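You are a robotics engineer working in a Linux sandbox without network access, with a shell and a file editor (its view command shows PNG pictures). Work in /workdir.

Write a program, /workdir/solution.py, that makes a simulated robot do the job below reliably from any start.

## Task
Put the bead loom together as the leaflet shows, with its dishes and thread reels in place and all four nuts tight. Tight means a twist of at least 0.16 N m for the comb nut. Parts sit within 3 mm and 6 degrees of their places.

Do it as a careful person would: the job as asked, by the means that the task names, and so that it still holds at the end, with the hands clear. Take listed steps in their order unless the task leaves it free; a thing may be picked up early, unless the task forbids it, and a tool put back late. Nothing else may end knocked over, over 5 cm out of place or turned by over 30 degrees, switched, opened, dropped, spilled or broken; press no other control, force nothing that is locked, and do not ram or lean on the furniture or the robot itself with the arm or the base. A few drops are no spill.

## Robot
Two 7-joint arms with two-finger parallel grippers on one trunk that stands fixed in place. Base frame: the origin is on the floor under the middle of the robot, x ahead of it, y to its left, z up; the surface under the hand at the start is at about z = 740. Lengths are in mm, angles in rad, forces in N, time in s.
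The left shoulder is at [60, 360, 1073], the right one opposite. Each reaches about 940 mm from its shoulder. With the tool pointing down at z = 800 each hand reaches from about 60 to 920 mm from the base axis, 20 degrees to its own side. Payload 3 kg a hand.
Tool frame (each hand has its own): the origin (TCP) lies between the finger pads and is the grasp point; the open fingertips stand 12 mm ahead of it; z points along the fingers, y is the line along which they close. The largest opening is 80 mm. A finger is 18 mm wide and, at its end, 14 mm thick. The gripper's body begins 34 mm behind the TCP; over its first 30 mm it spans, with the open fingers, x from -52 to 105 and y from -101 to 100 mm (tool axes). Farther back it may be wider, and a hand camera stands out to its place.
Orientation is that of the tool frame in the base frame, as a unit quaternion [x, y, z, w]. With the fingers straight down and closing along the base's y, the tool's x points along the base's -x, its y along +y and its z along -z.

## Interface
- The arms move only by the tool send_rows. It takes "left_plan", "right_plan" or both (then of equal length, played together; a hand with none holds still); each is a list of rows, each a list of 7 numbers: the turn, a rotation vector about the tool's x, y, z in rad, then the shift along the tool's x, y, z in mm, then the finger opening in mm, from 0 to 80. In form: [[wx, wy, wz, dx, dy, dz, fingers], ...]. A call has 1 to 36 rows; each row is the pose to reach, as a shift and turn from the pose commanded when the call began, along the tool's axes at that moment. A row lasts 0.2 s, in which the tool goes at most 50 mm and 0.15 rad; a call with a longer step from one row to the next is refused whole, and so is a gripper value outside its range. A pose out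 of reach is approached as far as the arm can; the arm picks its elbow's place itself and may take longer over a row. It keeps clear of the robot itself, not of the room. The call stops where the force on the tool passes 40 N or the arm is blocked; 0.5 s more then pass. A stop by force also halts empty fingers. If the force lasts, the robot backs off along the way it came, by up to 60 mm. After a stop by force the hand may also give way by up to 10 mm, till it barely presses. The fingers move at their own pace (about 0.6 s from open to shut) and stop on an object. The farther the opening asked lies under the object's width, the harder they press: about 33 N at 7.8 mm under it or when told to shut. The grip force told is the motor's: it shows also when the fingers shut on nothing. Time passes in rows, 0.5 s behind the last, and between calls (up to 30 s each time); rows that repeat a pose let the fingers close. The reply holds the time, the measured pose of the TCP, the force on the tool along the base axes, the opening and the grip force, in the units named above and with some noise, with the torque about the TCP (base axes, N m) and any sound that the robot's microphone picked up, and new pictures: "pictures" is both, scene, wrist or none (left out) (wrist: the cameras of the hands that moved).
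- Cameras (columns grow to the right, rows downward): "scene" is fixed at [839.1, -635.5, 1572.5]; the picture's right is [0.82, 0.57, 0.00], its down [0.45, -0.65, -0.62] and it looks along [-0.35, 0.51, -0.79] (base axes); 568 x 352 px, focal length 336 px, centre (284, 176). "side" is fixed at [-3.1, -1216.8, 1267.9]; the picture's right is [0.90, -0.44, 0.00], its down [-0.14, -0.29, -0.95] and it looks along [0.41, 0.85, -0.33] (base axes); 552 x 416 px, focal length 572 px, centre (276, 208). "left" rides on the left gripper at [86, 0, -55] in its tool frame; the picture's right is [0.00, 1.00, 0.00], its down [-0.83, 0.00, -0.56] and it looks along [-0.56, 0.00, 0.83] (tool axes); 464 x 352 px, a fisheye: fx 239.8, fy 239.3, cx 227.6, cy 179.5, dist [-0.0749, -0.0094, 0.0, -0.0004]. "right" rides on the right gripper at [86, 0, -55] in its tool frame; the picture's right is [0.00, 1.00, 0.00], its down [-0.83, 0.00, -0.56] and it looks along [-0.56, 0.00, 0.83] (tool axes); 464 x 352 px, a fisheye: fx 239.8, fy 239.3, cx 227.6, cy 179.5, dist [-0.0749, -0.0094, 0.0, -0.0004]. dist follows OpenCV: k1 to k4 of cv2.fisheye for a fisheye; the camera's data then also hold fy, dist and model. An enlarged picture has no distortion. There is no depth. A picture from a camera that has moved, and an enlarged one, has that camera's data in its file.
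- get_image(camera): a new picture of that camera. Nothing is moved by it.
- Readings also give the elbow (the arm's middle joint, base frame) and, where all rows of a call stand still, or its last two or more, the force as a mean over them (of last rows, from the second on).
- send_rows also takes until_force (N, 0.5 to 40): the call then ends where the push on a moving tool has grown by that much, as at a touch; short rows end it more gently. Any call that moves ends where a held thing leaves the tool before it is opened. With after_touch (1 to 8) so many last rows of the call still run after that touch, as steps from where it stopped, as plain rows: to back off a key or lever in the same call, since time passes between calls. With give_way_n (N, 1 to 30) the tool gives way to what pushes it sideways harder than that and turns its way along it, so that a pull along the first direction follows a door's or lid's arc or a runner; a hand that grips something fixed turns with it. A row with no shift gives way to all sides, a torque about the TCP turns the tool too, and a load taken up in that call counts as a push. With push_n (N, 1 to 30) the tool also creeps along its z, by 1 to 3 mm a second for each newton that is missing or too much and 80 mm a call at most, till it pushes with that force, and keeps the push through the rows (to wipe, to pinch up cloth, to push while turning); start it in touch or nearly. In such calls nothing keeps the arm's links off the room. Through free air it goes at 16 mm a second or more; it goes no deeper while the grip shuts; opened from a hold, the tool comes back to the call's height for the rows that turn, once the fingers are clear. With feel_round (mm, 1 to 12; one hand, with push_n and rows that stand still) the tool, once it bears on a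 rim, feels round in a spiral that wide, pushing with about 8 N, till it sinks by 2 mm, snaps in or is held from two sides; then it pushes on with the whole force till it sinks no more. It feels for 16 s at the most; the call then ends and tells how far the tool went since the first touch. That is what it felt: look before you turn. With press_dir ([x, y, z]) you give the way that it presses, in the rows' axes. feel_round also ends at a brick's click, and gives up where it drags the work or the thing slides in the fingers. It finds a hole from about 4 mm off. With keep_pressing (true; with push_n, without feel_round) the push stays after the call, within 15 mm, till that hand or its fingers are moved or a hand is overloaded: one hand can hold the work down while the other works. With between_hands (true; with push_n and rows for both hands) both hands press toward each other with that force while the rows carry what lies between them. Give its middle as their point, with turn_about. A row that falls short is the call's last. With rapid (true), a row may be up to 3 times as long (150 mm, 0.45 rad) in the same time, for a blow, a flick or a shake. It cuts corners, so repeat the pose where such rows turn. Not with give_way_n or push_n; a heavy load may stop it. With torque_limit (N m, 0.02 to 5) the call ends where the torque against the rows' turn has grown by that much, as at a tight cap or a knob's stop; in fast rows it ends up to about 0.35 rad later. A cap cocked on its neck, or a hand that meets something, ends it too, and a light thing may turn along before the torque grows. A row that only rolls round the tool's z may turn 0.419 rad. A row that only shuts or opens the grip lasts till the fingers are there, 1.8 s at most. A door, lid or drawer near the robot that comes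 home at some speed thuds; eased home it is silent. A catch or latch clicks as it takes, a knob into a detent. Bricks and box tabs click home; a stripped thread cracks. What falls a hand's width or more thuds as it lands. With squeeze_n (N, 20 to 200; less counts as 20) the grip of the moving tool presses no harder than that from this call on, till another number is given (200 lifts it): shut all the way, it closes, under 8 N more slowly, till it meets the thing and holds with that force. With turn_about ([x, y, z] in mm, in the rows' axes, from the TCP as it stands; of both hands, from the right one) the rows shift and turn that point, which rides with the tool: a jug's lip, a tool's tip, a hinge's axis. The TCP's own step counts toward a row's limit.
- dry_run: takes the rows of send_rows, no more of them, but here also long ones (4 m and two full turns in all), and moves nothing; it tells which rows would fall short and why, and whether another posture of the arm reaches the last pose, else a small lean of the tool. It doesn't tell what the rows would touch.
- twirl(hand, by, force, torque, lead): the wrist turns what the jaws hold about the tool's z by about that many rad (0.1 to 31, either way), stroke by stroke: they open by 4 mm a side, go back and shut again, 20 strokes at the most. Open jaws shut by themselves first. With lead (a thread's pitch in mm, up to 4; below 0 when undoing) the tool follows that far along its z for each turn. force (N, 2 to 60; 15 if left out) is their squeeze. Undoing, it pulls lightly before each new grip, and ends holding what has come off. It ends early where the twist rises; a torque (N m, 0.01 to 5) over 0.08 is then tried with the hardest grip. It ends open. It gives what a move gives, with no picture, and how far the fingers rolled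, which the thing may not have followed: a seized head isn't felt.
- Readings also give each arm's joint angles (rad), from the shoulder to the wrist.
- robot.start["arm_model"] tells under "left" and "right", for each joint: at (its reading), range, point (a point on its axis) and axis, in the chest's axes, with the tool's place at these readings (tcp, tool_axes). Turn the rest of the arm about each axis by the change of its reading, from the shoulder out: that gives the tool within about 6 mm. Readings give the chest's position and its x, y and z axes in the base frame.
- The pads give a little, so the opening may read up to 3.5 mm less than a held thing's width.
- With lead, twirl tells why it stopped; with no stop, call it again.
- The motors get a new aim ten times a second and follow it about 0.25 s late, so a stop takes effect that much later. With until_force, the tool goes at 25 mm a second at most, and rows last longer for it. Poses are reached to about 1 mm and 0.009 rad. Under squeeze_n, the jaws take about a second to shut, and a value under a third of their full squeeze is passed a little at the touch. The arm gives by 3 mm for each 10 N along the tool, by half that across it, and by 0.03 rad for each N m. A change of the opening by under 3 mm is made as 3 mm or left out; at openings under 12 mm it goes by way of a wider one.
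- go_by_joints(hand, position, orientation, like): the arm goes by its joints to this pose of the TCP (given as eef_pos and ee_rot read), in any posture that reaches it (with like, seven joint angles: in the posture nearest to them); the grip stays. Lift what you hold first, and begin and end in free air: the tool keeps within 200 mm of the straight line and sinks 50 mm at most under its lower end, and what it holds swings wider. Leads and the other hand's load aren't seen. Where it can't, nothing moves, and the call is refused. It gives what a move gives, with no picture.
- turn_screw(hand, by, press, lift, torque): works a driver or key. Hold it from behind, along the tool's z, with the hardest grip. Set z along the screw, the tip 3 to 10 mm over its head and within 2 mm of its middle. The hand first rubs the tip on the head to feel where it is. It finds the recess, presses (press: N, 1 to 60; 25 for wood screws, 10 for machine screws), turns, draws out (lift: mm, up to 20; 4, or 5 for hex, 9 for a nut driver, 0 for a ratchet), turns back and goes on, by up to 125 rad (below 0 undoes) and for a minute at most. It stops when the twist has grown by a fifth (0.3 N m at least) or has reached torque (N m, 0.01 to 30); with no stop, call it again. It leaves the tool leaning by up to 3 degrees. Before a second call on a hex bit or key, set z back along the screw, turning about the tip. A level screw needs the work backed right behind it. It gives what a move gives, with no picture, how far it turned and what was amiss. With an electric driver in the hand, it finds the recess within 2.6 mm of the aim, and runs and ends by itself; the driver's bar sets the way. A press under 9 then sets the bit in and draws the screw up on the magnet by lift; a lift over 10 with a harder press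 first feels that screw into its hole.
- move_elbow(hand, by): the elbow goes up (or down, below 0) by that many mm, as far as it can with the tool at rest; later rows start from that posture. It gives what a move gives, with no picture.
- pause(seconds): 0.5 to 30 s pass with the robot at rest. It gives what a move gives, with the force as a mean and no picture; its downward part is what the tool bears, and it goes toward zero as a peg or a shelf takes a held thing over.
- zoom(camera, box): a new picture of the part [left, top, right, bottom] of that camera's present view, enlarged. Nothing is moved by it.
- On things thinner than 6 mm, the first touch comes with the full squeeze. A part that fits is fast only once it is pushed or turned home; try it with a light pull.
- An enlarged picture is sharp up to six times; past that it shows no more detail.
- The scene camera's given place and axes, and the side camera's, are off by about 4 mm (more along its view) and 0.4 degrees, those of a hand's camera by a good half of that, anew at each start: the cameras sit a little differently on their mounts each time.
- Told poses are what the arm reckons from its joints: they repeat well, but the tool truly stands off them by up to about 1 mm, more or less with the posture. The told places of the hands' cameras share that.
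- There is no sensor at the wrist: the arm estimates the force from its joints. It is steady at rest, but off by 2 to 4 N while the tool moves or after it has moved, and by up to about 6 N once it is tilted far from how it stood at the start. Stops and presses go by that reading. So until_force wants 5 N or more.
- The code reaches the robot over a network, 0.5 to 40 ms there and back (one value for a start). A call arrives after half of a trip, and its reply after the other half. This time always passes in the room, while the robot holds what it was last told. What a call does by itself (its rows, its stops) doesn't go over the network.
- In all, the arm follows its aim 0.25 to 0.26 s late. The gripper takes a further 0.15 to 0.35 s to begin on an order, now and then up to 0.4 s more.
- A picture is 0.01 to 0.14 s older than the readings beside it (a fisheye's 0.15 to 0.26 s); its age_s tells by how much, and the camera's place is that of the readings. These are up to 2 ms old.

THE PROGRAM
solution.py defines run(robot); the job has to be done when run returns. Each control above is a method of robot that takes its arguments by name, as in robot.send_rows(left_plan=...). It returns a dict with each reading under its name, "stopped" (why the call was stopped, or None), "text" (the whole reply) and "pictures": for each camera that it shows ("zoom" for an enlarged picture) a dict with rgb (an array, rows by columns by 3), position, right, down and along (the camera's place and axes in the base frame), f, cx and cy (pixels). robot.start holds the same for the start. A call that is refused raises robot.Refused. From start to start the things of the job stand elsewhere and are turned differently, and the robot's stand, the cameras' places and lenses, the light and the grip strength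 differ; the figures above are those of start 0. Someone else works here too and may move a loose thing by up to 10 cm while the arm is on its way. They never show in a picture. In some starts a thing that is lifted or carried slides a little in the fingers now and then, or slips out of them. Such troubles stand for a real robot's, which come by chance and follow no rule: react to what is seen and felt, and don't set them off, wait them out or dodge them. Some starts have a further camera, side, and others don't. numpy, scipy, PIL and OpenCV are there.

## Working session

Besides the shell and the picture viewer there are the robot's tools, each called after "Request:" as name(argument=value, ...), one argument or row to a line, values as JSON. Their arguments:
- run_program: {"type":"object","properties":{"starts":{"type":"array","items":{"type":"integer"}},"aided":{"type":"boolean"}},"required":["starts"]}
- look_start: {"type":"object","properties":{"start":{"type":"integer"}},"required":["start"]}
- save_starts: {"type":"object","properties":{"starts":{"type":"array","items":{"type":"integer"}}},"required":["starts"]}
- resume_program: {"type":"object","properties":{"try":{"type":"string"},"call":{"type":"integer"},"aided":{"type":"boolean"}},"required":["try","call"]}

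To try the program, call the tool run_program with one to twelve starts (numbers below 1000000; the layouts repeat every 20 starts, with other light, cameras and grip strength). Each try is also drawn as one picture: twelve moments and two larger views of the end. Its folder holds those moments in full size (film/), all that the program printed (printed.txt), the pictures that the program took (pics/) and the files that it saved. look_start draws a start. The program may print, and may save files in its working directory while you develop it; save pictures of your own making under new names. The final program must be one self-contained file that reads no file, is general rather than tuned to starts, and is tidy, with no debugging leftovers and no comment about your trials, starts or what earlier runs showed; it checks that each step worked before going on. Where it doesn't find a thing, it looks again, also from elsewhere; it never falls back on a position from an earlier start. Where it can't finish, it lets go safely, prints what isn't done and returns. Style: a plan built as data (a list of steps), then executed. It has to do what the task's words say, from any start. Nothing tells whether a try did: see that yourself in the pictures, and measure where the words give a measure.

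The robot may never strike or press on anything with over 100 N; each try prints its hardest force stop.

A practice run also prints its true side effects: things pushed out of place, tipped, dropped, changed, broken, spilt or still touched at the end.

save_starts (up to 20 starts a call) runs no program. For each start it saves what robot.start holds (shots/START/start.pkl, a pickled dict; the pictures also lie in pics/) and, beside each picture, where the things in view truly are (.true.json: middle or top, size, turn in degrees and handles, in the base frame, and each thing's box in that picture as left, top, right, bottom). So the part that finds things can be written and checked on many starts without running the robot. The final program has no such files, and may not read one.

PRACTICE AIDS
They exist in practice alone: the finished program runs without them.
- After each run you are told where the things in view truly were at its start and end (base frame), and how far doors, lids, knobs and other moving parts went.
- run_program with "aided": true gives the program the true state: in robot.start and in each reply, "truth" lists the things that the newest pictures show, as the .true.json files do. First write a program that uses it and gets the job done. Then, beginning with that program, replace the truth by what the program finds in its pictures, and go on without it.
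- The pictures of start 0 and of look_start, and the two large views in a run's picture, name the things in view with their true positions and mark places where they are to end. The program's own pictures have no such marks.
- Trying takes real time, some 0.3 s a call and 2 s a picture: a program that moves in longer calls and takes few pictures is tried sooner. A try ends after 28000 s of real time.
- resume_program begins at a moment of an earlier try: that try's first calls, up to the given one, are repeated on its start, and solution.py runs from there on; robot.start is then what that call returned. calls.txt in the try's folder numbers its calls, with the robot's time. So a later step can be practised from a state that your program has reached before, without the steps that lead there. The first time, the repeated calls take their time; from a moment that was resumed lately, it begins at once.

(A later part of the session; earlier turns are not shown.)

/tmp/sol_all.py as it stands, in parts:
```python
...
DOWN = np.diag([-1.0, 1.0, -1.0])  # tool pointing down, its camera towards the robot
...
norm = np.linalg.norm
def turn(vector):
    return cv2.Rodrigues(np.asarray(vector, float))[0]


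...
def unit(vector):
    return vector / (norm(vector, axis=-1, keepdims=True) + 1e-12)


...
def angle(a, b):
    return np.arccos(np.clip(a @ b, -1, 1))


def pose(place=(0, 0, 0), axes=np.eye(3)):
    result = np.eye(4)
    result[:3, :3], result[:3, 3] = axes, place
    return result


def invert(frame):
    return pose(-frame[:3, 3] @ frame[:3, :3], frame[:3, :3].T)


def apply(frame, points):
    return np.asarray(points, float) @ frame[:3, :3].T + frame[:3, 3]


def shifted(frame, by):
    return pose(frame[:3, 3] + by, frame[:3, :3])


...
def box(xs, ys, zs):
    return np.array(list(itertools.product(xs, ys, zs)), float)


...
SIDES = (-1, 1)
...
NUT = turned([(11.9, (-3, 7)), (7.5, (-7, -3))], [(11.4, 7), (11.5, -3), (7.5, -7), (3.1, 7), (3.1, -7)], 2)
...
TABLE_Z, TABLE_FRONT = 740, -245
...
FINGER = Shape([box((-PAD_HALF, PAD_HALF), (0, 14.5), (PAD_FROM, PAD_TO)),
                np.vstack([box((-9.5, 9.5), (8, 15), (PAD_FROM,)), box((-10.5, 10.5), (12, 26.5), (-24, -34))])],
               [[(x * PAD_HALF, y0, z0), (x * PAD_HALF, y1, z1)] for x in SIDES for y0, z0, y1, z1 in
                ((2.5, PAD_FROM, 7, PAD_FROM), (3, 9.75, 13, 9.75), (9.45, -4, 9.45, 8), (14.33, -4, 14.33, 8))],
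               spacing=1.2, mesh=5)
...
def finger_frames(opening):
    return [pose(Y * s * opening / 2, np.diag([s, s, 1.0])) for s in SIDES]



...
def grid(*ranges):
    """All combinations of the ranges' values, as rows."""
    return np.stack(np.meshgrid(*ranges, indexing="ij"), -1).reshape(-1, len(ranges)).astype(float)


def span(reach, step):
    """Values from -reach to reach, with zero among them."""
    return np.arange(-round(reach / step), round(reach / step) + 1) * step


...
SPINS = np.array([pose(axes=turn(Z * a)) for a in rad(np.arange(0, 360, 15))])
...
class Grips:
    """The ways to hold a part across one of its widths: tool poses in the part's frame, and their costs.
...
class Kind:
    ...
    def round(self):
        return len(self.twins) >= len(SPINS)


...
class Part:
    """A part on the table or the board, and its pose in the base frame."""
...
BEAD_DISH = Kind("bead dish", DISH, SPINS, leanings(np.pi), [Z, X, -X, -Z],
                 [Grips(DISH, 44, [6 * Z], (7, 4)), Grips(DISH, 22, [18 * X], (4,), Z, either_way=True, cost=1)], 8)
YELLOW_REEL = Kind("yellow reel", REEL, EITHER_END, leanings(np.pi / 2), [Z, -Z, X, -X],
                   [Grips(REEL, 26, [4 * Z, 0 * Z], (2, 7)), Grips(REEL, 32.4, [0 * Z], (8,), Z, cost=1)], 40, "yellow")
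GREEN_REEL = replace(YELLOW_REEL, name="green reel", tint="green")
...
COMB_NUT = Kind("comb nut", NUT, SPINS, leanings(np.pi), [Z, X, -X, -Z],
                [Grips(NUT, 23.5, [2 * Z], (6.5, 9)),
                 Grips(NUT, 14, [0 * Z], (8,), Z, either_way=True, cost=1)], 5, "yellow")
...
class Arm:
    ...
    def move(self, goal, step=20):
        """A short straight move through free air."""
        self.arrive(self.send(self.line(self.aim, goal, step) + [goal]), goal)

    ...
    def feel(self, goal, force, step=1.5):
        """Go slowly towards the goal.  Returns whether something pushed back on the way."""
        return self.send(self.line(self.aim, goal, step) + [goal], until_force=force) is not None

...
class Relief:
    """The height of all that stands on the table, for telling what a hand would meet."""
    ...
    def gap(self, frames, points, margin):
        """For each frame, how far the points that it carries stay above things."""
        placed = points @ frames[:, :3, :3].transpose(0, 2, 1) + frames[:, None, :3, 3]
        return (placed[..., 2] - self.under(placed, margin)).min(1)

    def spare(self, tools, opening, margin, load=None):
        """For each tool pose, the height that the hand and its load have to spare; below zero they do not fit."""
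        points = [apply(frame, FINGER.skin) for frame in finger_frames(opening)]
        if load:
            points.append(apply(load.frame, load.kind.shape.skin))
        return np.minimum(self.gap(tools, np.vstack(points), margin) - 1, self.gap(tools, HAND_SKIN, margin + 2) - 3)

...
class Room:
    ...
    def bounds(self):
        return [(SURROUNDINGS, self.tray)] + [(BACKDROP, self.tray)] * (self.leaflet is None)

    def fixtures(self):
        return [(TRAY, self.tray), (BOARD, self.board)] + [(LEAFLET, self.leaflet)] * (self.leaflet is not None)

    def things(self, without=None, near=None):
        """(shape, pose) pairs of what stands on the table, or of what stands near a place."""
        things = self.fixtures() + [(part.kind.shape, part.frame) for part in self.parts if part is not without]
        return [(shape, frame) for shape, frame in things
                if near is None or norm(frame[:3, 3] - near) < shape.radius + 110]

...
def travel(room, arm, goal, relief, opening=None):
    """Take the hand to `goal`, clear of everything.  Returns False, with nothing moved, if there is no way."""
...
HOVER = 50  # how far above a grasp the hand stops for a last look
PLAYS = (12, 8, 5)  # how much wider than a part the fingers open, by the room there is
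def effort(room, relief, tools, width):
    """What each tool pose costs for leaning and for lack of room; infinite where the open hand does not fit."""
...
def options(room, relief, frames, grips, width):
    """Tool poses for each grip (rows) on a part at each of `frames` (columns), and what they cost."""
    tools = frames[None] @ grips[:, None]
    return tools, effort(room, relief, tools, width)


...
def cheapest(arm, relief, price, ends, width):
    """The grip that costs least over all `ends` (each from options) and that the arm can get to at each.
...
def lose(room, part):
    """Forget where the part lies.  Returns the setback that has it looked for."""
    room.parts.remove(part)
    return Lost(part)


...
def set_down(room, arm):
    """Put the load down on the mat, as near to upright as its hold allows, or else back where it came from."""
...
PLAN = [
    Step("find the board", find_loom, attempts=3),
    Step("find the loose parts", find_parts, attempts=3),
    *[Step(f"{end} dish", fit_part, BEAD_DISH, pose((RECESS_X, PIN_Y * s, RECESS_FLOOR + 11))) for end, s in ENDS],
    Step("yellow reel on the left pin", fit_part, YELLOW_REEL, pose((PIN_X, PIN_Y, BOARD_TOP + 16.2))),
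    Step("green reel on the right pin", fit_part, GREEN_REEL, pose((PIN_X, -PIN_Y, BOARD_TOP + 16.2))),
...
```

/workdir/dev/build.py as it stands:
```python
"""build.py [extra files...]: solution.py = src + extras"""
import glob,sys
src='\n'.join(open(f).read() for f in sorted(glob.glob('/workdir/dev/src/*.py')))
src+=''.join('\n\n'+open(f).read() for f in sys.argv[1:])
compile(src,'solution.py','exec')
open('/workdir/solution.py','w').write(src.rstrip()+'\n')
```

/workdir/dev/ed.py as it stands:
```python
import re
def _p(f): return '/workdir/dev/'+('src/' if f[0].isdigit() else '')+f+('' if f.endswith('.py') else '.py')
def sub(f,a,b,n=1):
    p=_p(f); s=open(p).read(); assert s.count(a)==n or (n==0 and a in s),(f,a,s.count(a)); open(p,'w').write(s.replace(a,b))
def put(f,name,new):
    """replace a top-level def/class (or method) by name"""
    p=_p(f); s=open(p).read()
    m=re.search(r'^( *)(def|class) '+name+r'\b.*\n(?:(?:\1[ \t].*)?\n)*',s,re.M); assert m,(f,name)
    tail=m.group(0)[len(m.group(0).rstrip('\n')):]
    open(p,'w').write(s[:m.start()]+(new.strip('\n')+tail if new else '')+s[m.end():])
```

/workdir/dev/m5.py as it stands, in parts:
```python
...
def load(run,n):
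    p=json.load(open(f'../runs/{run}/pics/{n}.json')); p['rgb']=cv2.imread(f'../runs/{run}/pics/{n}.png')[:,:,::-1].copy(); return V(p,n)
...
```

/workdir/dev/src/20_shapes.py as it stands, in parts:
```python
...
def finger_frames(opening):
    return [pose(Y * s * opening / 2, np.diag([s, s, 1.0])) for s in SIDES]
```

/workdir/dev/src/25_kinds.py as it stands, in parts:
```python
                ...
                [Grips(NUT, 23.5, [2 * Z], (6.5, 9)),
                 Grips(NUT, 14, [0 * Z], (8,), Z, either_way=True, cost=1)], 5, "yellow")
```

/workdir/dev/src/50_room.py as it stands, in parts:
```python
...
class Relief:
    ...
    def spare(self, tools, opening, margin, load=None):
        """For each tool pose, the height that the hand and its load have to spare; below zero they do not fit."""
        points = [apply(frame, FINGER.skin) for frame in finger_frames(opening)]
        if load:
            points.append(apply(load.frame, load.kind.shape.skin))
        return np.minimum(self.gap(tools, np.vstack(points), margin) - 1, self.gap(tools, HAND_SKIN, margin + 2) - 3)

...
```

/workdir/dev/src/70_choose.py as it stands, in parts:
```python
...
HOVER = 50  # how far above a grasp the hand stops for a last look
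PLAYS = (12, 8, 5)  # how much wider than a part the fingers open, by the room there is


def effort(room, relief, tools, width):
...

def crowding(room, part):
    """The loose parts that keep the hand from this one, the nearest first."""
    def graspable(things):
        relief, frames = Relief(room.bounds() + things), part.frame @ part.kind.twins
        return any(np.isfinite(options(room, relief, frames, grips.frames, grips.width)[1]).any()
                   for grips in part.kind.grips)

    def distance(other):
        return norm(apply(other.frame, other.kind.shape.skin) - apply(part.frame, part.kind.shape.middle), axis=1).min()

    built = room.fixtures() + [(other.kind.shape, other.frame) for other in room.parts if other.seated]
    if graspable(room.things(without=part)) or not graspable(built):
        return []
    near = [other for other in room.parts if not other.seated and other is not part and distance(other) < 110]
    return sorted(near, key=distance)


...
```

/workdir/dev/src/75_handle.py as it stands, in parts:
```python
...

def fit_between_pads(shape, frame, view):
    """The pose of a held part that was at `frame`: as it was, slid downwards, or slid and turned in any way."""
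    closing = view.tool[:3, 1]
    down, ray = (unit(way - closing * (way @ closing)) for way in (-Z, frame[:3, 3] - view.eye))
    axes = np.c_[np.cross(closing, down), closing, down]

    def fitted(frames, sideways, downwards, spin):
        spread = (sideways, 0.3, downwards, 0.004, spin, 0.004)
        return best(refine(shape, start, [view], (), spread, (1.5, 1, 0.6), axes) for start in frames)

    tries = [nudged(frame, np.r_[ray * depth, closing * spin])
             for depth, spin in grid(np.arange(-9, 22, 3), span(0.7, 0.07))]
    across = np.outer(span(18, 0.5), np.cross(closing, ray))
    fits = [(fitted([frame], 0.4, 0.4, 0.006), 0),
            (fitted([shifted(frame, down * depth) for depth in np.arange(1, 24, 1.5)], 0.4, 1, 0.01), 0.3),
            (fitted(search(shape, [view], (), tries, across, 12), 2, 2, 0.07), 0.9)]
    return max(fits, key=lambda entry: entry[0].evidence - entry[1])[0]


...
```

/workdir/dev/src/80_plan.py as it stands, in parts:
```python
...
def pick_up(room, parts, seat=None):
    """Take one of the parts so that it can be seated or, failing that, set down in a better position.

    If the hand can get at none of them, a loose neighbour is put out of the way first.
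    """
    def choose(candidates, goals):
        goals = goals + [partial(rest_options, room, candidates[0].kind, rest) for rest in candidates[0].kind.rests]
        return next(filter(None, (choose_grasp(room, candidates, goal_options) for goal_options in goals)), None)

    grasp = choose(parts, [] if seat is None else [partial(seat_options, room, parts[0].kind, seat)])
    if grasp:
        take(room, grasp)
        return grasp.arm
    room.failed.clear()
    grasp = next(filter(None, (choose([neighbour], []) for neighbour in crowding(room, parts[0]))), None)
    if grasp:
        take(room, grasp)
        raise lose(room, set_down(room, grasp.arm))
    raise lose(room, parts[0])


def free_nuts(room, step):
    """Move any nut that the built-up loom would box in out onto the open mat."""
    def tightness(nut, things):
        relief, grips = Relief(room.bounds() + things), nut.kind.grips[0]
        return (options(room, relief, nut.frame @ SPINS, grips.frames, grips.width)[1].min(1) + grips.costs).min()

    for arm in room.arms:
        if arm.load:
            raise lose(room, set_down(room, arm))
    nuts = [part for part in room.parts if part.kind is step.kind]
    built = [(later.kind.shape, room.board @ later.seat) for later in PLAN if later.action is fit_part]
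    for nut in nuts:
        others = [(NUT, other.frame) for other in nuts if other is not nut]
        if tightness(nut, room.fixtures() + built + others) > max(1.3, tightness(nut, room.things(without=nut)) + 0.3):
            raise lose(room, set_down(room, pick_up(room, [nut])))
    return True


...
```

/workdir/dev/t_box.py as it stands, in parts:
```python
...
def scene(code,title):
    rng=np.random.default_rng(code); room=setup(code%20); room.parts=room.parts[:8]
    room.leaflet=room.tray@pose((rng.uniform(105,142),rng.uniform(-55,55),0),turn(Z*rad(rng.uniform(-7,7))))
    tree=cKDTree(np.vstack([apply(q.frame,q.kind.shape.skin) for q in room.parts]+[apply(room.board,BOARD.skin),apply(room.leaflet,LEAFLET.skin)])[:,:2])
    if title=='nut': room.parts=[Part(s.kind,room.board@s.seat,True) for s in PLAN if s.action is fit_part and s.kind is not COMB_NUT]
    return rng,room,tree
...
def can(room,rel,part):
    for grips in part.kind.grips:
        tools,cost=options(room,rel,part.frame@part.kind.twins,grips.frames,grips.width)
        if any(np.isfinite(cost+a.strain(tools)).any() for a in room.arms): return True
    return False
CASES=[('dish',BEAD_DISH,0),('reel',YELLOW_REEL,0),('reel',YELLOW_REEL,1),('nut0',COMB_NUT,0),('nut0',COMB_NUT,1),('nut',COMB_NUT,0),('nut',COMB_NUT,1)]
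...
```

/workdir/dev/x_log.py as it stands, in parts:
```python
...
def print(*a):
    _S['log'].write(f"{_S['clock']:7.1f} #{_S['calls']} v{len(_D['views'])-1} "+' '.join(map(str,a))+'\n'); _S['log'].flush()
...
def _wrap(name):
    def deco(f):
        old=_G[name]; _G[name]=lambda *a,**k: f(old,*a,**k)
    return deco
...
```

```bash
cd /workdir/dev; cp -r src src_021pre; cat > _e.py <<'E'
from ed import *
put('70_choose','crowding','''
def tightness(room, things, kind, frame):
    """The least cost of any grip on a part that lies at `frame` among these things; infinite if none fits."""
    relief = Relief(room.bounds() + things)
    return min((options(room, relief, frame @ kind.twins, grips.frames, grips.width)[1].min(1) + grips.costs).min()
               for grips in kind.grips)


def crowding(room, part):
    """The loose parts that keep the hand from this one, the nearest first."""
    def graspable(things):
        return np.isfinite(tightness(room, things, part.kind, part.frame))

    def distance(other):
        return norm(apply(other.frame, other.kind.shape.skin) - apply(part.frame, part.kind.shape.middle), axis=1).min()

    built = room.fixtures() + [(other.kind.shape, other.frame) for other in room.parts if other.seated]
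    if graspable(room.things(without=part)) or not graspable(built):
        return []
    near = [other for other in room.parts if not other.seated and other is not part and distance(other) < 110]
    return sorted(near, key=distance)


def poses_behind(points, heading):
    """Tool poses whose shut fingers stand just behind these points, ready to push them along `heading`."""
    flat = turn(Z * heading)
    low, high = (points @ flat).min(0), (points @ flat).max(0)
    tools = []
    for yaw, lean, tip in grid(span(np.pi, np.pi / 2)[1:], span(0.5, 0.25), np.arange(low[2] + 4, high[2] - 4, 5)):
        axes = turn(Z * yaw) @ turn(Y * lean) @ DOWN
        fingers = fingers_skin(PLAYS[-1]) @ axes.T
        height = tip - fingers[:, 2].min()
        fingers = fingers[fingers[:, 2] + height < high[2]]
        place = (low[0] - BACKLASH - fingers[:, 0].max(), (low[1] + high[1]) / 2 - fingers[:, 1].mean(), height)
        tools.append(pose(axes=flat) @ pose(place, axes))
    return np.array(tools)


def choose_shove(room, part):
    """How to push the part to where it can be gripped: the arm, the tool's first pose and the push; or None."""
    shape, crowded, relief = part.kind.shape, room.relief(), room.relief(without=part)
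    found = []
    for heading, length in grid(span(np.pi, np.pi / 8)[1:], (20, 45)):
        steps = np.outer(np.arange(5, length + 1, 5), turn(Z * heading) @ X)
        path = np.array([shifted(part.frame, step) for step in steps])
        near_edge = apply(invert(room.tray), path[-1, :3, 3])[0] < TABLE_FRONT + 60
        if near_edge or relief.gap(path, shape.skin, 0).min() < -3:
            continue
        tools = poses_behind(apply(part.frame, shape.skin), heading)
        cost = effort(room, crowded, tools, 0) + (tools[:, 2, 3] - tools[:, 2, 3].min()) / 40 + length / 100
        cost += np.max([effort(room, relief, tools + pose(step, 0), 0) for step in steps], axis=0)
        if np.isfinite(cost).any():
            cost += tightness(room, room.things(without=part), part.kind, path[-1])
        for arm in room.arms:
            choice = cheapest(arm, crowded, np.zeros(1), [(tools[None], cost[None])], 0)
            if choice:
                found.append((choice[0], arm, tools[choice[2][0]], steps[-1]))
    return min(found, key=lambda shove: shove[0])[1:] if found else None
''')
sub('70_choose','effort(room, relief, tools + pose(step, 0), 0)','effort(room, relief, pose(step) @ tools, 0)')
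sub('70_choose','''by the room there is
''','''by the room there is
BACKLASH = 4  # the gap behind a part at which the fingers come down to push it
''')
sub('20_shapes','''    return [pose(Y * s * opening / 2, np.diag([s, s, 1.0])) for s in SIDES]
''','''    return [pose(Y * s * opening / 2, np.diag([s, s, 1.0])) for s in SIDES]


def fingers_skin(opening):
    return np.vstack([apply(frame, FINGER.skin) for frame in finger_frames(opening)])
''')
sub('50_room','''        points = [apply(frame, FINGER.skin) for frame in finger_frames(opening)]
''','''        points = [fingers_skin(opening)]
''')
sub('25_kinds','Grips(NUT, 14, [0 * Z], (8,), Z, either_way=True, cost=1)]','Grips(NUT, 14, [0 * Z], (8, 14), Z, either_way=True, cost=1)]')
sub('75_handle','''def fit_between_pads(''','''def shove(room, part):
    """Push a part that no grip gets at to where one does, if there is room for that."""
    choice = choose_shove(room, part)
    if choice is None:
        return
    arm, start, push = choice
    room.failed.append((start, 1.0))
    if travel(room, arm, shifted(start, Z * HOVER), room.relief(), PLAYS[-1]) and not arm.feel(start, 9, 5):
        if not arm.feel(shifted(start, push + BACKLASH * unit(push)), 9, 3):
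            part.frame = shifted(part.frame, push)
        arm.move(shifted(arm.aim, -BACKLASH * unit(push)))


def fit_between_pads(''')
sub('80_plan','''    If the hand can get at none of them, a loose neighbour is put out of the way first.
''','''    If the hand can get at none of them, a loose neighbour is put out of the way or the part is pushed clear.
''')
sub('80_plan','''    room.failed.clear()
    grasp =''','''    room.failed.clear()
    grasp =''')
sub('80_plan','''        raise lose(room, set_down(room, grasp.arm))
    raise lose(room, parts[0])''','''        raise lose(room, set_down(room, grasp.arm))
    shove(room, parts[0])
    raise lose(room, parts[0])''')
sub('80_plan','''    def tightness(nut, things):
        relief, grips = Relief(room.bounds() + things), nut.kind.grips[0]
        return (options(room, relief, nut.frame @ SPINS, grips.frames, grips.width)[1].min(1) + grips.costs).min()

''','')
sub('80_plan','''        if tightness(nut, room.fixtures() + built + others) > max(1.3, tightness(nut, room.things(without=nut)) + 0.3):
''','''        now = tightness(room, room.things(without=nut), nut.kind, nut.frame)
        if tightness(room, room.fixtures() + built + others, nut.kind, nut.frame) >= max(1.3, now + 0.3):
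''')
sub('75_handle','''    room.failed.append((start, 1.0))
''','')
E
python _e.py; cat > t_shove.py <<'E'
from t_box import *
R=pickle.load(open('dev/box.pkl','rb'))
def job(a):
    c,(code,frame,at)=a; title,k,side=CASES[c]; rng,room,tree=scene(code,title); part=Part(k,frame); t0=time.time()
    if can(room,room.relief(),part): return f'{title}{side} {at} grip'
    room.parts.append(part); ch=choose_shove(room,part)
    if not ch: return f'{title}{side} {at} NONE crowd={len(crowding(room,part))}'
    arm,start,push=ch
    return f"{title}{side} {at} {arm.name[0]} push{push[:2].round()} lean {lean(start)} z{start[2,3]-12-apply(frame,k.shape.skin)[:,2].min():.0f} after {tightness(room,room.things(without=part),k,shifted(frame,push)):.1f} {time.time()-t0:.0f}s"
if __name__=='__main__':
    with Pool(2) as p:
        res=list(p.imap(job,[(c,b) for c in R for b in R[c] if c!=6]))
    print(sum(r.endswith('grip') for r in res),'now gripped'); print(*[r for r in res if not r.endswith('grip')],sep='\n')
E
time OMP_NUM_THREADS=1 timeout 570 python t_shove.py
```

```text
15 now gripped
dish0 (-9, 198) NONE crowd=0
dish0 (130, -202) NONE crowd=1
reel1 (-10, 192) NONE crowd=4
reel1 (-16, -201) NONE crowd=4
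reel1 (-17, -273) r push[  0. -20.] lean 0 z4 after 0.6 5s
reel1 (101, 224) NONE crowd=0
reel1 (122, -264) NONE crowd=2
reel1 (101, -293) r push[ 17. -42.] lean 14 z16 after 0.2 4s
reel1 (121, -308) r push[  0. -45.] lean 0 z4 after 0.0 7s
reel1 (-10, 270) r push[-17. -42.] lean 29 z22 after 0.6 4s
reel1 (127, -248) NONE crowd=2
reel1 (-16, -222) r push[ 0. 20.] lean 0 z4 after 2.4 4s
reel1 (-9, -225) r push[  0. -45.] lean 14 z11 after 1.1 3s
reel1 (120, -217) r push[-14.  14.] lean 0 z4 after 0.6 3s
reel1 (-12, 269) l push[ 0. 45.] lean 0 z4 after 1.5 4s
nut01 (109, -323) r push[  0. -45.] lean 0 z19 after 0.0 7s
nut01 (1, 296) NONE crowd=0
nut01 (98, -19) r push[ 8. 18.] lean 0 z19 after 0.6 6s
nut01 (-5, -220) NONE crowd=0
nut01 (97, -114) r push[  8. -18.] lean 14 z21 after 0.5 5s
nut01 (-58, 385) l push[-17.  42.] lean 0 z19 after 0.0 15s
nut01 (125, -293) r push[  0. -45.] lean 14 z21 after 0.0 6s
nut01 (101, 224) NONE crowd=2
nut01 (90, 8) NONE crowd=0
nut01 (1, 203) NONE crowd=0
nut01 (91, 346) l push[ 0. 45.] lean 14 z21 after 0.0 9s
nut01 (67, 320) l push[ 0. 45.] lean 14 z21 after 1.3 4s
nut01 (-3, -210) NONE crowd=0
nut01 (96, -225) r push[ 17. -42.] lean 0 z19 after 0.3 4s
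nut01 (127, -248) NONE crowd=2
nut01 (96, 300) l push[ 0. 20.] lean 0 z9 after 1.3 4s
nut01 (106, 319) l push[ 0. 45.] lean 0 z4 after 0.0 5s
nut01 (129, -179) r push[ 0. 20.] lean 14 z16 after 0.5 5s
nut01 (104, -104) r push[  0. -45.] lean 0 z4 after 1.8 6s
nut01 (106, -130) r push[ 0. 45.] lean 0 z9 after 2.4 5s
nut01 (95, -249) r push[  0. -45.] lean 0 z9 after 2.2 6s
nut01 (1, 300) NONE crowd=0
nut01 (99, -51) NONE crowd=0
nut01 (-11, 289) l push[ 0. 45.] lean 14 z21 after 0.8 6s
nut0 (-10, 192) NONE crowd=0
nut0 (-5, -220) r push[  0. -45.] lean 14 z11 after 0.4 2s
nut0 (106, -145) NONE crowd=0
nut0 (106, -130) NONE crowd=0
nut0 (-9, 198) l push[ 0. 45.] lean 29 z12 after 1.5 2s
real	1m36.611s
user	2m39.441s
sys	0m26.452s
```

```bash
cd /workdir/dev; cat > _e.py <<'E'
from ed import *
sub('70_choose','''        cost = effort(room, crowded, tools, 0) + (tools[:, 2, 3] - tools[:, 2, 3].min()) / 40 + length / 100
        cost += np.max([effort(room, relief, pose(step) @ tools, 0) for step in steps], axis=0)
        if np.isfinite(cost).any():
            cost += tightness(room, room.things(without=part), part.kind, path[-1])
        for arm in room.arms:
            choice = cheapest(arm, crowded, np.zeros(1), [(tools[None], cost[None])], 0)
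''','''        tools = tools[crowded.spare(tools, PLAYS[-1], 2) >= 0]
        cost = np.max([effort(room, relief, pose(step) @ tools, 0) for step in steps], axis=0)
        if np.isinf(cost).all():
            continue
        cost += (tools[:, 2, 3] - part.frame[2, 3]) / 15 + length / 100
        cost += min(6, tightness(room, room.things(without=part), part.kind, path[-1]))
        for arm in room.arms:
            choice = cheapest(arm, crowded, np.zeros(1), [(tools[None], cost[None])], 0)
''')
sub('70_choose','''    """How to push the part to where it can be gripped: the arm, the tool's first pose and the push; or None."""''',
'''    """How to push the part towards more room: the arm, the tool's first pose and the push; or None."""''')
sub('75_handle','''    """Push a part that no grip gets at to where one does, if there is room for that."""''','''    """Push a part that no grip gets at towards more room, if the fingers get behind it."""''')
E
python _e.py; time OMP_NUM_THREADS=1 timeout 570 python t_shove.py | cut -c1-80 | paste - - | column -t -s $'\t'; cat > x_shove.py <<'E'
# development only: push each part once before it is taken; nuts on their side only by the high grip
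_shoved=set()
@_wrap('choose_shove')
def _(old,room,part):
    c=old(room,part); print('  SHOVE',part.kind.name,part.frame[:3,3],f'tilt {np.degrees(angle(part.frame[:3,2],Z)):.0f}',c and (c[0].name,c[2],f'lean {np.degrees(np.arccos(-c[1][2,2])):.0f} z {c[1][2,3]-12:.0f}')); return c
@_wrap('pick_up')
def _(old,room,parts,seat=None):
    t=_S['step'].title
    if t not in _shoved and parts[0].kind in(BEAD_DISH,YELLOW_REEL,GREEN_REEL,COMB_NUT):
        _shoved.add(t); part=max(parts,key=lambda p:abs(p.frame[2,0])+abs(p.frame[2,1])); shove(room,part); raise lose(room,part)
    return old(room,parts,seat)
@_wrap('carry_out')
def _(old,room,step):
    _S['step']=step; return old(room,step)
COMB_NUT.grips[1]=Grips(NUT, 14, [0 * Z], (14,), Z, either_way=True, cost=-5)
_old_run2=run
def run(robot):
    PLAN[:]=[s for s in PLAN if s.action is not tighten]
    _old_run2(robot)
E
cd ..; python dev/build.py dev/x_log.py dev/x_shove.py
```

```text
bash: column: command not found

real	1m27.758s
user	2m22.869s
sys	0m26.485s
```

Request:
run_program(
  starts=[3,11,15,4],
  aided=true,
)

```text
start 3: the program ran to its end; ended at 1130 s after 819 calls; force stops 0; side effects: none; picture: runs/021_start3/film.png
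truly, at the start (base frame, mm): loom cheek middle [580.0, 203.0, 808.0], turned -90.0 degrees; loom cheek middle [580.0, 303.0, 808.0], turned -90.0 degrees; loom cheek middle [580.0, -232.0, 808.0], turned 90.0 degrees; loom cheek middle [580.0, -332.0, 808.0], turned 90.0 degrees; warp roller middle [425.0, 240.0, 772.0], turned 90.0 degrees; warp comb middle [425.0, 180.0, 768.0], turned -90.0 degrees; bead dish middle [358.0, -26.0, 763.0], turned 171.0 degrees; thread reel middle [307.0, -263.0, 753.0], turned -90.0 degrees; warp roller middle [425.0, -270.0, 772.0], turned 90.0 degrees; warp comb middle [425.0, -210.0, 768.0], turned -90.0 degrees; bead dish middle [322.0, -144.0, 757.0], turned 47.0 degrees; thread reel middle [418.0, -136.0, 768.0], turned 82.0 degrees; comb nut middle [671.0, 234.0, 747.0], turned -112.0 degrees; comb nut middle [586.0, 368.0, 751.0], turned -177.0 degrees; comb nut middle [660.0, -358.0, 747.0], turned 74.0 degrees; comb nut middle [315.0, -375.0, 747.0], turned -58.0 degrees
truly, at the end (base frame, mm): loom cheek middle [587.0, 113.0, 812.0], turned -90.0 degrees; loom cheek middle [503.0, 112.0, 812.0], turned -90.0 degrees; loom cheek middle [587.0, -142.0, 812.0], turned 90.0 degrees; loom cheek middle [503.0, -143.0, 812.0], turned 90.0 degrees; warp roller middle [546.0, 127.0, 812.0], turned 90.0 degrees; warp comb middle [546.0, 97.0, 851.0], turned -90.0 degrees; bead dish middle [523.0, 20.0, 780.0], turned -159.0 degrees; thread reel middle [583.0, 19.0, 792.0], turned -115.0 degrees; warp roller middle [545.0, -157.0, 812.0], turned 90.0 degrees; warp comb middle [545.0, -126.0, 851.0], turned -90.0 degrees; bead dish middle [524.0, -49.0, 780.0], turned 167.0 degrees; thread reel middle [583.0, -49.0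, 792.0], turned 157.0 degrees; comb nut middle [587.0, 97.0, 866.0], turned -127.0 degrees; comb nut middle [503.0, -127.0, 866.0], turned 30.0 degrees; comb nut middle [503.0, 97.0, 866.0], turned 134.0 degrees; comb nut middle [587.0, -127.0, 866.0], turned -43.0 degrees
10 setbacks;  1129.5 #819 v138 The loom is put together.

start 11: the program ran to its end; ended at 1069 s after 818 calls; force stops 0; side effects: none; picture: runs/021_start11/film.png
truly, at the start (base frame, mm): loom cheek middle [630.0, 153.0, 808.0], turned -90.0 degrees; loom cheek middle [630.0, 253.0, 808.0], turned -90.0 degrees; loom cheek middle [630.0, -282.0, 808.0], turned 90.0 degrees; loom cheek middle [630.0, -382.0, 808.0], turned 90.0 degrees; warp roller middle [475.0, 190.0, 772.0], turned 90.0 degrees; warp comb middle [475.0, 130.0, 768.0], turned -90.0 degrees; bead dish middle [683.0, 193.0, 760.0], turned -15.0 degrees; thread reel middle [372.0, -132.0, 753.0], turned 94.0 degrees; warp roller middle [475.0, -320.0, 772.0], turned 90.0 degrees; warp comb middle [475.0, -260.0, 768.0], turned -90.0 degrees; bead dish middle [369.0, -2.0, 751.0], turned 88.0 degrees; thread reel middle [389.0, 342.0, 756.0], turned -166.0 degrees; comb nut middle [645.0, 330.0, 747.0], turned -144.0 degrees; comb nut middle [579.0, 220.0, 759.0], turned 112.0 degrees; comb nut middle [579.0, -268.0, 759.0], turned 52.0 degrees; comb nut middle [381.0, -177.0, 751.0], turned 85.0 degrees
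truly, at the end (base frame, mm): loom cheek middle [638.0, 62.0, 812.0], turned -90.0 degrees; loom cheek middle [553.0, 63.0, 812.0], turned -90.0 degrees; loom cheek middle [637.0, -192.0, 812.0], turned 90.0 degrees; loom cheek middle [554.0, -192.0, 812.0], turned 90.0 degrees; warp roller middle [595.0, 77.0, 812.0], turned -90.0 degrees; warp comb middle [596.0, 47.0, 851.0], turned -90.0 degrees; bead dish middle [574.0, -98.0, 780.0], turned -75.0 degrees; thread reel middle [634.0, -30.0, 792.0], turned 147.0 degrees; warp roller middle [595.0, -207.0, 812.0], turned 91.0 degrees; warp comb middle [596.0, -177.0, 851.0], turned -89.0 degrees; bead dish middle [574.0, -30.0, 780.0], turned -33.0 degrees; thread reel middle [634.0, -98.0, 792.0], turned 66.0 degrees; comb nut middle [553.0, 47.0, 866.0], turned -84.0 degrees; comb nut middle [638.0, 47.0, 866.0], turned 36.0 degrees; comb nut middle [637.0, -176.0, 866.0], turned 6.0 degrees; comb nut middle [554.0, -177.0, 866.0], turned -171.0 degrees
solution.py:2020: RuntimeWarning: invalid value encountered in arccos
  t=g.part.frame@g.twin@g.grip; print('  take',g.part.kind.name,g.arm.name,f'cost {g.cost:.2f} lean {np.degrees(np.arccos(-t[2,2])):.0f} yaw {np.degrees(g.arm.heading(t)[1]):.0f}',g.part.frame[:3,3])
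12 setbacks;  1068.6 #818 v139 The loom is put together.

start 15: the program ran to its end; ended at 1068 s after 816 calls; force stops 0; side effects: none; picture: runs/021_start15/film.png
truly, at the start (base frame, mm): loom cheek middle [580.0, 203.0, 808.0], turned -90.0 degrees; loom cheek middle [580.0, 303.0, 808.0], turned -90.0 degrees; loom cheek middle [580.0, -232.0, 808.0], turned 90.0 degrees; loom cheek middle [580.0, -332.0, 808.0], turned 90.0 degrees; warp roller middle [425.0, 240.0, 772.0], turned 90.0 degrees; warp comb middle [425.0, 180.0, 768.0], turned -90.0 degrees; bead dish middle [349.0, 122.0, 763.0], turned -74.0 degrees; thread reel middle [419.0, -404.0, 756.0], turned 77.0 degrees; warp roller middle [425.0, -270.0, 772.0], turned 90.0 degrees; warp comb middle [425.0, -210.0, 768.0], turned -90.0 degrees; bead dish middle [635.0, -260.0, 759.0], turned 86.0 degrees; thread reel middle [327.0, -68.0, 756.0], turned 10.0 degrees; comb nut middle [542.0, 295.0, 759.0], turned 59.0 degrees; comb nut middle [546.0, 224.0, 759.0], turned -152.0 degrees; comb nut middle [575.0, -431.0, 747.0], turned 69.0 degrees; comb nut middle [334.0, -374.0, 751.0], turned -89.0 degrees
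truly, at the end (base frame, mm): loom cheek middle [587.0, 112.0, 812.0], turned -90.0 degrees; loom cheek middle [503.0, 113.0, 812.0], turned -90.0 degrees; loom cheek middle [587.0, -142.0, 812.0], turned 90.0 degrees; loom cheek middle [504.0, -143.0, 812.0], turned 90.0 degrees; warp roller middle [544.0, 127.0, 812.0], turned -90.0 degrees; warp comb middle [545.0, 97.0, 851.0], turned -90.0 degrees; bead dish middle [524.0, 19.0, 780.0], turned -118.0 degrees; thread reel middle [584.0, 19.0, 792.0], turned 31.0 degrees; warp roller middle [546.0, -156.0, 812.0], turned 90.0 degrees; warp comb middle [545.0, -127.0, 851.0], turned -89.0 degrees; bead dish middle [524.0, -48.0, 780.0], turned 145.0 degrees; thread reel middle [584.0, -49.0, 792.0], turned 77.0 degrees; comb nut middle [503.0, 97.0, 866.0], turned -16.0 degrees; comb nut middle [587.0, 97.0, 866.0], turned -25.0 degrees; comb nut middle [587.0, -126.0, 866.0], turned 54.0 degrees; comb nut middle [504.0, -127.0, 866.0], turned 126.0 degrees
11 setbacks;  1068.3 #816 v138 The loom is put together.

start 4: the program ran to its end; ended at 1652 s after 1141 calls; force stops 0; side effects: none; picture: runs/021_start4/film.png
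truly, at the start (base frame, mm): loom cheek middle [530.0, 153.0, 808.0], turned -90.0 degrees; loom cheek middle [530.0, 253.0, 808.0], turned -90.0 degrees; loom cheek middle [530.0, -282.0, 808.0], turned 90.0 degrees; loom cheek middle [530.0, -382.0, 808.0], turned 90.0 degrees; warp roller middle [375.0, 190.0, 772.0], turned 90.0 degrees; warp comb middle [375.0, 130.0, 768.0], turned -90.0 degrees; bead dish middle [305.0, -99.0, 763.0], turned 98.0 degrees; thread reel middle [498.0, -461.0, 756.0], turned -65.0 degrees; warp roller middle [375.0, -320.0, 772.0], turned 90.0 degrees; warp comb middle [375.0, -260.0, 768.0], turned -90.0 degrees; bead dish middle [477.0, -294.0, 763.0], turned -155.0 degrees; thread reel middle [272.0, 259.0, 756.0], turned -132.0 degrees; comb nut middle [285.0, 95.0, 750.0], turned -28.0 degrees; comb nut middle [519.0, 341.0, 747.0], turned -43.0 degrees; comb nut middle [565.0, -421.0, 759.0], turned -141.0 degrees; comb nut middle [588.0, -348.0, 751.0], turned -97.0 degrees
truly, at the end (base frame, mm): loom cheek middle [537.0, 62.0, 812.0], turned -90.0 degrees; loom cheek middle [453.0, 63.0, 812.0], turned -90.0 degrees; loom cheek middle [537.0, -192.0, 812.0], turned 90.0 degrees; loom cheek middle [453.0, -192.0, 812.0], turned 90.0 degrees; warp roller middle [495.0, 77.0, 812.0], turned 89.0 degrees; warp comb middle [495.0, 47.0, 851.0], turned 89.0 degrees; bead dish middle [474.0, -31.0, 780.0], turned 142.0 degrees; thread reel middle [533.0, -31.0, 792.0], turned 28.0 degrees; warp roller middle [495.0, -206.0, 812.0], turned 90.0 degrees; warp comb middle [496.0, -177.0, 851.0], turned -90.0 degrees; bead dish middle [474.0, -98.0, 780.0], turned 113.0 degrees; thread reel middle [534.0, -98.0, 792.0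], turned 138.0 degrees; comb nut middle [537.0, -177.0, 866.0], turned -153.0 degrees; comb nut middle [537.0, 47.0, 866.0], turned -39.0 degrees; comb nut middle [453.0, 47.0, 866.0], turned -19.0 degrees; comb nut middle [355.0, -65.0, 759.0], turned -107.0 degrees
20 setbacks;  1652.5 #1141 v182 Not done: near right nut on its stud; hands clear
```

```bash
cd /workdir; for s in 3 11 15 4; do echo "## $s"; grep -A6 SHOVE runs/021_start$s/log.txt | grep -E 'SHOVE|identify|stopped' | sed 's/TRUE-err.*//; s/^ *[0-9.]* #[0-9]* //; s/identify \[[^]]*\]/ ->/' | cut -c1-120 | paste - - | cut -c1-190; done | head -44; echo; sed -n '/near right nut on its stud real/,$p' runs/021_start4/log.txt | cut -c1-160 | sed 's/#[0-9]* //' | head -70
```

```text
## 3
v34   SHOVE bead dish [ 322.52 -144.12  756.79] tilt 17 None	v36    -> bead dish 0.86 [ 322.6  -144.03  756.87] tilt 17 
v41   SHOVE bead dish [ 322.6  -144.03  756.87] tilt 17 None	v43    -> bead dish 0.86 [ 322.29 -143.99  757.14] tilt 17 
v48   SHOVE yellow reel [ 306.93 -263.11  753.21] tilt 90 None	v50    -> yellow reel 0.84 [ 307.08 -263.05  753.08] tilt 90 
v59   SHOVE green reel [ 418.04 -135.17  768.2 ] tilt 0 ('left', array([  0., -20.,   0.]), 'lean 0 z 756')	v61    -> green reel 0.87 [ 417.34 -152.41  768.32] tilt 180 
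v106   SHOVE comb nut [586.56 368.32 751.38] tilt 90 ('left', array([45.,  0.,  0.]), 'lean 0 z 743')	v108    -> comb nut 0.86 [629.53 367.46 751.44] tilt 90 
v113   SHOVE comb nut [629.53 367.46 751.44] tilt 90 ('left', array([18.48, -7.65,  0.  ]), 'lean 0 z 744')	v115    -> comb nut 0.85 [645.81 360.37 750.91] tilt 90 
v120   SHOVE comb nut [645.81 360.37 750.91] tilt 90 ('left', array([  7.65, -18.48,   0.  ]), 'lean 0 z 743')	v122    -> comb nut 0.84 [653.38 348.49 750.91] tilt 90 
v127   SHOVE comb nut [653.38 348.49 750.91] tilt 90 ('left', array([ 0., 20.,  0.]), 'lean 0 z 743')	v129    -> comb nut 0.85 [655.79 364.42 750.51] tilt 90 
## 11
v34   SHOVE bead dish [682.65 193.3  759.16] tilt 31 ('left', array([  0., -20.,   0.]), 'lean 0 z 762')	v36    -> bead dish 0.80 [682.73 193.42 759.3 ] tilt 31 
v41   SHOVE bead dish [682.73 193.42 759.3 ] tilt 31 ('left', array([  0., -20.,   0.]), 'lean 0 z 762')	v43    -> bead dish 0.78 [682.49 193.24 759.63] tilt 31 
v49   SHOVE yellow reel [ 372.3  -131.14  752.67] tilt 90 None	v51    -> yellow reel 0.81 [ 372.25 -131.46  752.69] tilt 90 
v62   SHOVE green reel [388.86 341.97 755.69] tilt 180 ('right', array([31.82, 31.82,  0.  ]), 'lean 0 z 743')	v64    -> green reel 0.87 [422.88 374.16 755.82] tilt 0 
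v111   SHOVE comb nut [ 381.47 -176.28  751.52] tilt 90 None	v113    -> comb nut 0.85 [ 381.25 -176.33  751.41] tilt 90 
v118   SHOVE comb nut [ 381.25 -176.33  751.41] tilt 90 None	v120    -> comb nut 0.83 [ 381.33 -176.3   751.56] tilt 90 
v125   SHOVE comb nut [ 381.33 -176.3   751.56] tilt 90 None	v127    -> comb nut 0.84 [ 381.52 -176.24  751.09] tilt 90 
v132   SHOVE comb nut [ 381.52 -176.24  751.09] tilt 90 None	v134    -> comb nut 0.85 [ 381.33 -176.08  751.85] tilt 90 
## 15
v34   SHOVE bead dish [ 634.37 -260.21  759.09] tilt 27 ('right', array([  0., -20.,   0.]), 'lean 0 z 763')	v36    -> bead dish 0.84 [ 634.58 -260.3   758.94] tilt 27 
v41   SHOVE bead dish [ 634.58 -260.3   758.94] tilt 27 ('right', array([  0., -20.,   0.]), 'lean 0 z 763')	v43    -> bead dish 0.88 [ 634.1  -260.49  759.26] tilt 27 
v48   SHOVE yellow reel [ 418.73 -403.82  755.99] tilt 0 ('right', array([-20.,   0.,   0.]), 'lean 0 z 744')	v50    -> yellow reel 0.83 [ 382.13 -399.64  756.17] tilt 0 
v55   SHOVE green reel [326.84 -68.15 755.65] tilt 180 None	v57    -> green reel 0.80 [326.71 -67.95 755.95] tilt 180 
v62   SHOVE comb nut [545.64 224.16 758.97] tilt 0 ('right', array([ 0., 20.,  0.]), 'lean 14 z 758')	v64    -> comb nut 0.79 [545.19 243.19 758.77] tilt 0 
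v109   SHOVE comb nut [ 334.3  -373.34  751.11] tilt 90 None	v111    -> comb nut 0.83 [ 334.24 -373.68  751.16] tilt 90 
v116   SHOVE comb nut [ 334.24 -373.68  751.16] tilt 90 None	v118    -> comb nut 0.81 [ 334.13 -373.78  751.28] tilt 90 
v123   SHOVE comb nut [ 334.13 -373.78  751.28] tilt 90 None	v125    -> comb nut 0.82 [ 334.23 -373.43  751.43] tilt 90 
v130   SHOVE comb nut [ 334.23 -373.43  751.43] tilt 90 None	v132    -> comb nut 0.82 [ 334.3  -373.3   751.18] tilt 90 
## 4
v34   SHOVE bead dish [305.26 -98.87 763.15] tilt 0 ('left', array([ 7.65, 18.48,  0.  ]), 'lean 0 z 756')	v36    -> bead dish 0.79 [312.15 -80.06 763.34] tilt 0 
v41   SHOVE bead dish [ 476.99 -292.81  763.42] tilt 0 ('right', array([ 0., 20.,  0.]), 'lean 0 z 756')	v43    -> bead dish 0.87 [ 477.88 -272.68  763.48] tilt 0 
v48   SHOVE yellow reel [ 498.29 -459.95  756.22] tilt 180 ('right', array([20.,  0.,  0.]), 'lean 0 z 744')	v50    -> yellow reel 0.85 [ 519.51 -460.72  756.08] tilt 180 
v55   SHOVE green reel [270.88 259.62 756.56] tilt 180 None	v57    -> green reel 0.81 [271.21 259.51 756.1 ] tilt 180 
v106   SHOVE comb nut [ 588.55 -347.15  751.91] tilt 90 ('right', array([ 0., 20.,  0.]), 'lean 14 z 746')	v108    -> comb nut 0.82 [ 587.11 -327.89  751.41] tilt 90 
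v113   SHOVE comb nut [ 587.11 -327.89  751.41] tilt 90 ('right', array([20.,  0.,  0.]), 'lean 14 z 755')	v115    -> comb nut 0.76 [ 605.69 -327.27  751.8 ] tilt 90 
v121   SHOVE comb nut [ 605.69 -327.27  751.8 ] tilt 90 ('right', array([-7.65, 18.48,  0.  ]), 'lean 0 z 744')	v123    -> comb nut 0.78 [ 599.04 -309.78  751.58] tilt 90 
v130   SHOVE comb nut [ 599.04 -309.78  751.58] tilt 90 ('right', array([-14.14,  14.14,   0.  ]), 'lean 0 z 744')	v132    -> comb nut 0.86 [ 591.34 -296.79  750.54] tilt 90 
v132   SHOVE comb nut [ 591.34 -296.79  750.54] tilt 90 ('right', array([18.48, -7.65,  0.  ]), 'lean 0 z 758')	v134    -> comb nut 0.69 [ 615.69 -308.22  747.43] tilt 180 
v135    -> comb nut 0.68 [ 615.84 -308.48  747.15] tilt 180 	

 1043.6 v130 == near right nut on its stud real 1152 cpu 170
 1043.6 v130   SHOVE comb nut [ 599.04 -309.78  751.58] tilt 90 ('right', array([-14.14,  14.14,   0.  ]), 'lean 0 z 744')
 1057.6 v130 near right nut on its stud: the comb nut has to be looked for
 1067.1 v132   identify [ 584.9  -295.64  752.  ] comb nut 0.86 [ 591.34 -296.79  750.54] tilt 90 TRUE-err [ 0.34  1.21 -0.46] tilt 90
 1067.1 v132   SHOVE comb nut [ 591.34 -296.79  750.54] tilt 90 ('right', array([18.48, -7.65,  0.  ]), 'lean 0 z 758')
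 1084.4 v132 near right nut on its stud: the comb nut has to be looked for
 1089.9 v133     elbow right [276.0, -307.2, 1313.0]
 1094.6 v134   identify [ 609.81 -304.45  752.  ] comb nut 0.69 [ 615.69 -308.22  747.43] tilt 180 TRUE-err [ 24.69 -10.22  -3.57] tilt 90
 1102.1 v135   identify [ 615.69 -308.22  747.43] comb nut 0.68 [ 615.84 -308.48  747.15] tilt 180 TRUE-err [ 24.84 -10.48  -3.85] tilt 90
 1102.1 v135   take comb nut right cost 4.36 lean 0 yaw 45 [ 615.84 -308.48  747.15]
 1118.8 v137   refit [ 0.02 -0.27  0.48] [ 0.    0.   -0.01] 0.71 0.69 TRUE-err [ 24.86 -10.75  -3.37] tilt 90
 1128.6 v137   held 23.0 [-0.77  0.    6.87]
 1135.5 v137     send_rows {} stopped in row 20 (right hand): the held thing left the tool; the commanded pose is now the measured one {}
 1135.5 v137 near right nut on its stud: the right arm did not get where it should: stopped in row 20 (right hand): the held thing left the tool; the comma
 1144.2 v139   identify [354.7  -65.04 764.  ] comb nut 0.68 [353.19 -66.22 760.23] tilt 180 TRUE-err [-0.81  0.78  1.23] tilt 180
 1151.0 v140   identify [353.19 -66.22 760.23] comb nut 0.67 [354.01 -66.47 759.26] tilt 180 TRUE-err [0.01 0.53 0.26] tilt 180
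 1151.0 v140   take comb nut left cost 3.48 lean 0 yaw -105 [354.01 -66.47 759.26]
 1170.7 v142   refit [0.76 0.56 0.28] [-0.01  0.   -0.  ] 0.66 0.65 TRUE-err [0.77 1.09 0.54] tilt 180
 1178.6 v142   held 22.3 [ 0.21 -0.    7.16]
 1188.9 v142   set down [355.28 -66.36 759.44] tilt 180
 1188.9 v142 near right nut on its stud: the comb nut has to be looked for
 1200.8 v144   identify [355.28 -66.36 764.  ] comb nut 0.68 [353.77 -66.53 760.21] tilt 180 TRUE-err [-1.23  0.47  1.21] tilt 180
 1207.7 v145   identify [353.77 -66.53 760.21] comb nut 0.65 [354.82 -66.62 758.9 ] tilt 180 TRUE-err [-0.18  0.38 -0.1 ] tilt 180
 1207.7 v145   take comb nut left cost 3.56 lean 0 yaw -90 [354.82 -66.62 758.9 ]
 1228.0 v147   refit [0.28 0.27 0.56] [-0.01  0.   -0.01] 0.68 0.66 TRUE-err [0.1  0.65 0.46] tilt 180
 1237.8 v147   held 23.0 [0.08 0.   7.24]
 1248.4 v147   set down [356.29 -65.69 759.46] tilt 180
 1248.4 v147 near right nut on its stud: the comb nut has to be looked for
 1260.2 v149   identify [356.29 -65.69 764.  ] comb nut 0.67 [355.58 -66.11 759.55] tilt 180 TRUE-err [-0.42  0.89  0.55] tilt 180
 1267.0 v150   identify [355.58 -66.11 759.55] comb nut 0.68 [355.81 -66.32 759.32] tilt 180 TRUE-err [-0.19  0.68  0.32] tilt 180
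 1267.0 v150   take comb nut left cost 3.48 lean 0 yaw -90 [355.81 -66.32 759.32]
 1287.7 v152   refit [0.58 0.65 0.22] [-0.01  0.    0.01] 0.68 0.66 TRUE-err [0.39 1.33 0.54] tilt 180
 1293.8 v152   held 22.3 [ 0.03 -0.    7.56]
 1304.6 v152   set down [355.51 -65.05 759.44] tilt 180
 1304.6 v152 near right nut on its stud: the comb nut has to be looked for
 1305.8 v152     elbow left [206.0, 227.9, 1334.0]
 1318.6 v154   identify [355.51 -65.05 764.  ] comb nut 0.68 [353.58 -65.35 760.5 ] tilt 180 TRUE-err [-1.42  0.65  1.5 ] tilt 180
 1325.2 v155   identify [353.58 -65.35 760.5 ] comb nut 0.67 [354.55 -65.64 759.43] tilt 180 TRUE-err [-0.45  0.36  0.43] tilt 180
 1325.2 v155   take comb nut left cost 3.47 lean 0 yaw -90 [354.55 -65.64 759.43]
 1344.6 v157   refit [0.33 0.64 0.52] [-0.01  0.    0.02] 0.67 0.64 TRUE-err [-0.12  1.    0.95] tilt 180
 1354.3 v157   held 22.3 [-0.21 -0.    6.75]
 1365.4 v157   set down [355.13 -65.87 759.85] tilt 180
 1365.4 v157 near right nut on its stud: the comb nut has to be looked for
 1376.8 v159   identify [355.13 -65.87 764.  ] comb nut 0.67 [354.14 -65.87 760.66] tilt 180 TRUE-err [-0.86  0.13  1.66] tilt 180
 1383.3 v160   identify [354.14 -65.87 760.66] comb nut 0.64 [355.16 -66.08 759.29] tilt 180 TRUE-err [ 0.16 -0.08  0.29] tilt 180
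 1383.3 v160   take comb nut left cost 3.50 lean 0 yaw -90 [355.16 -66.08 759.29]
 1402.5 v162   refit [0.42 0.58 0.4 ] [-0.01  0.   -0.01] 0.67 0.66 TRUE-err [0.58 0.5  0.7 ] tilt 180
 1411.3 v162   held 23.0 [0.1 0.  6.6]
 1423.0 v162   set down [355.58 -66.39 759.5 ] tilt 180
 1423.0 v162 near right nut on its stud: the comb nut has to be looked for
 1424.1 v162     elbow left [224.9, 241.1, 1328.9]
 1437.5 v164   identify [355.58 -66.39 764.  ] comb nut 0.67 [353.65 -66.32 759.77] tilt 180 TRUE-err [-0.35  0.68  0.77] tilt 180
 1443.8 v165   identify [353.65 -66.32 759.77] comb nut 0.66 [354.15 -66.5  759.25] tilt 180 TRUE-err [0.15 0.5  0.25] tilt 180
 1443.8 v165   take comb nut left cost 3.55 lean 0 yaw -90 [354.15 -66.5  759.25]
 1462.5 v167   refit [0.46 0.76 0.34] [-0.   -0.    0.02] 0.67 0.65 TRUE-err [0.61 1.26 0.59] tilt 180
 1472.3 v167   held 22.8 [0.06 0.   7.21]
 1484.0 v167   set down [355.65 -65.14 759.49] tilt 180
 1484.0 v167 near right nut on its stud: the comb nut has to be looked for
 1495.5 v169   identify [355.65 -65.14 764.  ] comb nut 0.68 [355.27 -64.81 760.1 ] tilt 180 TRUE-err [-0.73  0.19  1.1 ] tilt 180
 1501.9 v170   identify [355.27 -64.81 760.1 ] comb nut 0.66 [356.25 -65.08 758.95] tilt 180 TRUE-err [ 0.25 -0.08 -0.05] tilt 180
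 1501.9 v170   take comb nut left cost 3.62 lean 0 yaw -90 [356.25 -65.08 758.95]
 1520.6 v172   refit [0.25 0.3  0.37] [-0.01  0.    0.  ] 0.67 0.65 TRUE-err [0.5  0.22 0.32] tilt 180
 1529.4 v172   held 23.0 [ 0.04 -0.    7.28]
 1541.8 v172   set down [354.41 -66.43 759.22] tilt 180
 1541.8 v172 near right nut on its stud: the comb nut has to be looked for
 1543.3 v172     elbow left [210.1, 229.8, 1333.1]
 1557.5 v174   identify [354.41 -66.43 764.  ] comb nut 0.67 [352.99 -66.05 759.85] tilt 180 TRUE-err [-1.01 -0.05  0.85] tilt 180
 1564.3 v175   identify [352.99 -66.05 759.85] comb nut 0.67 [353.43 -66.29 759.34] tilt 180 TRUE-err [-0.57 -0.29  0.34] tilt 180
 1564.3 v175   take comb nut right cost 3.57 lean 0 yaw 90 [353.43 -66.29 759.34]
 1576.8 v177   refit [ 0.13 -0.21  0.11] [ 0.01 -0.    0.  ] 0.67 0.64 TRUE-err [-0.44 -0.5   0.45] tilt 180
```

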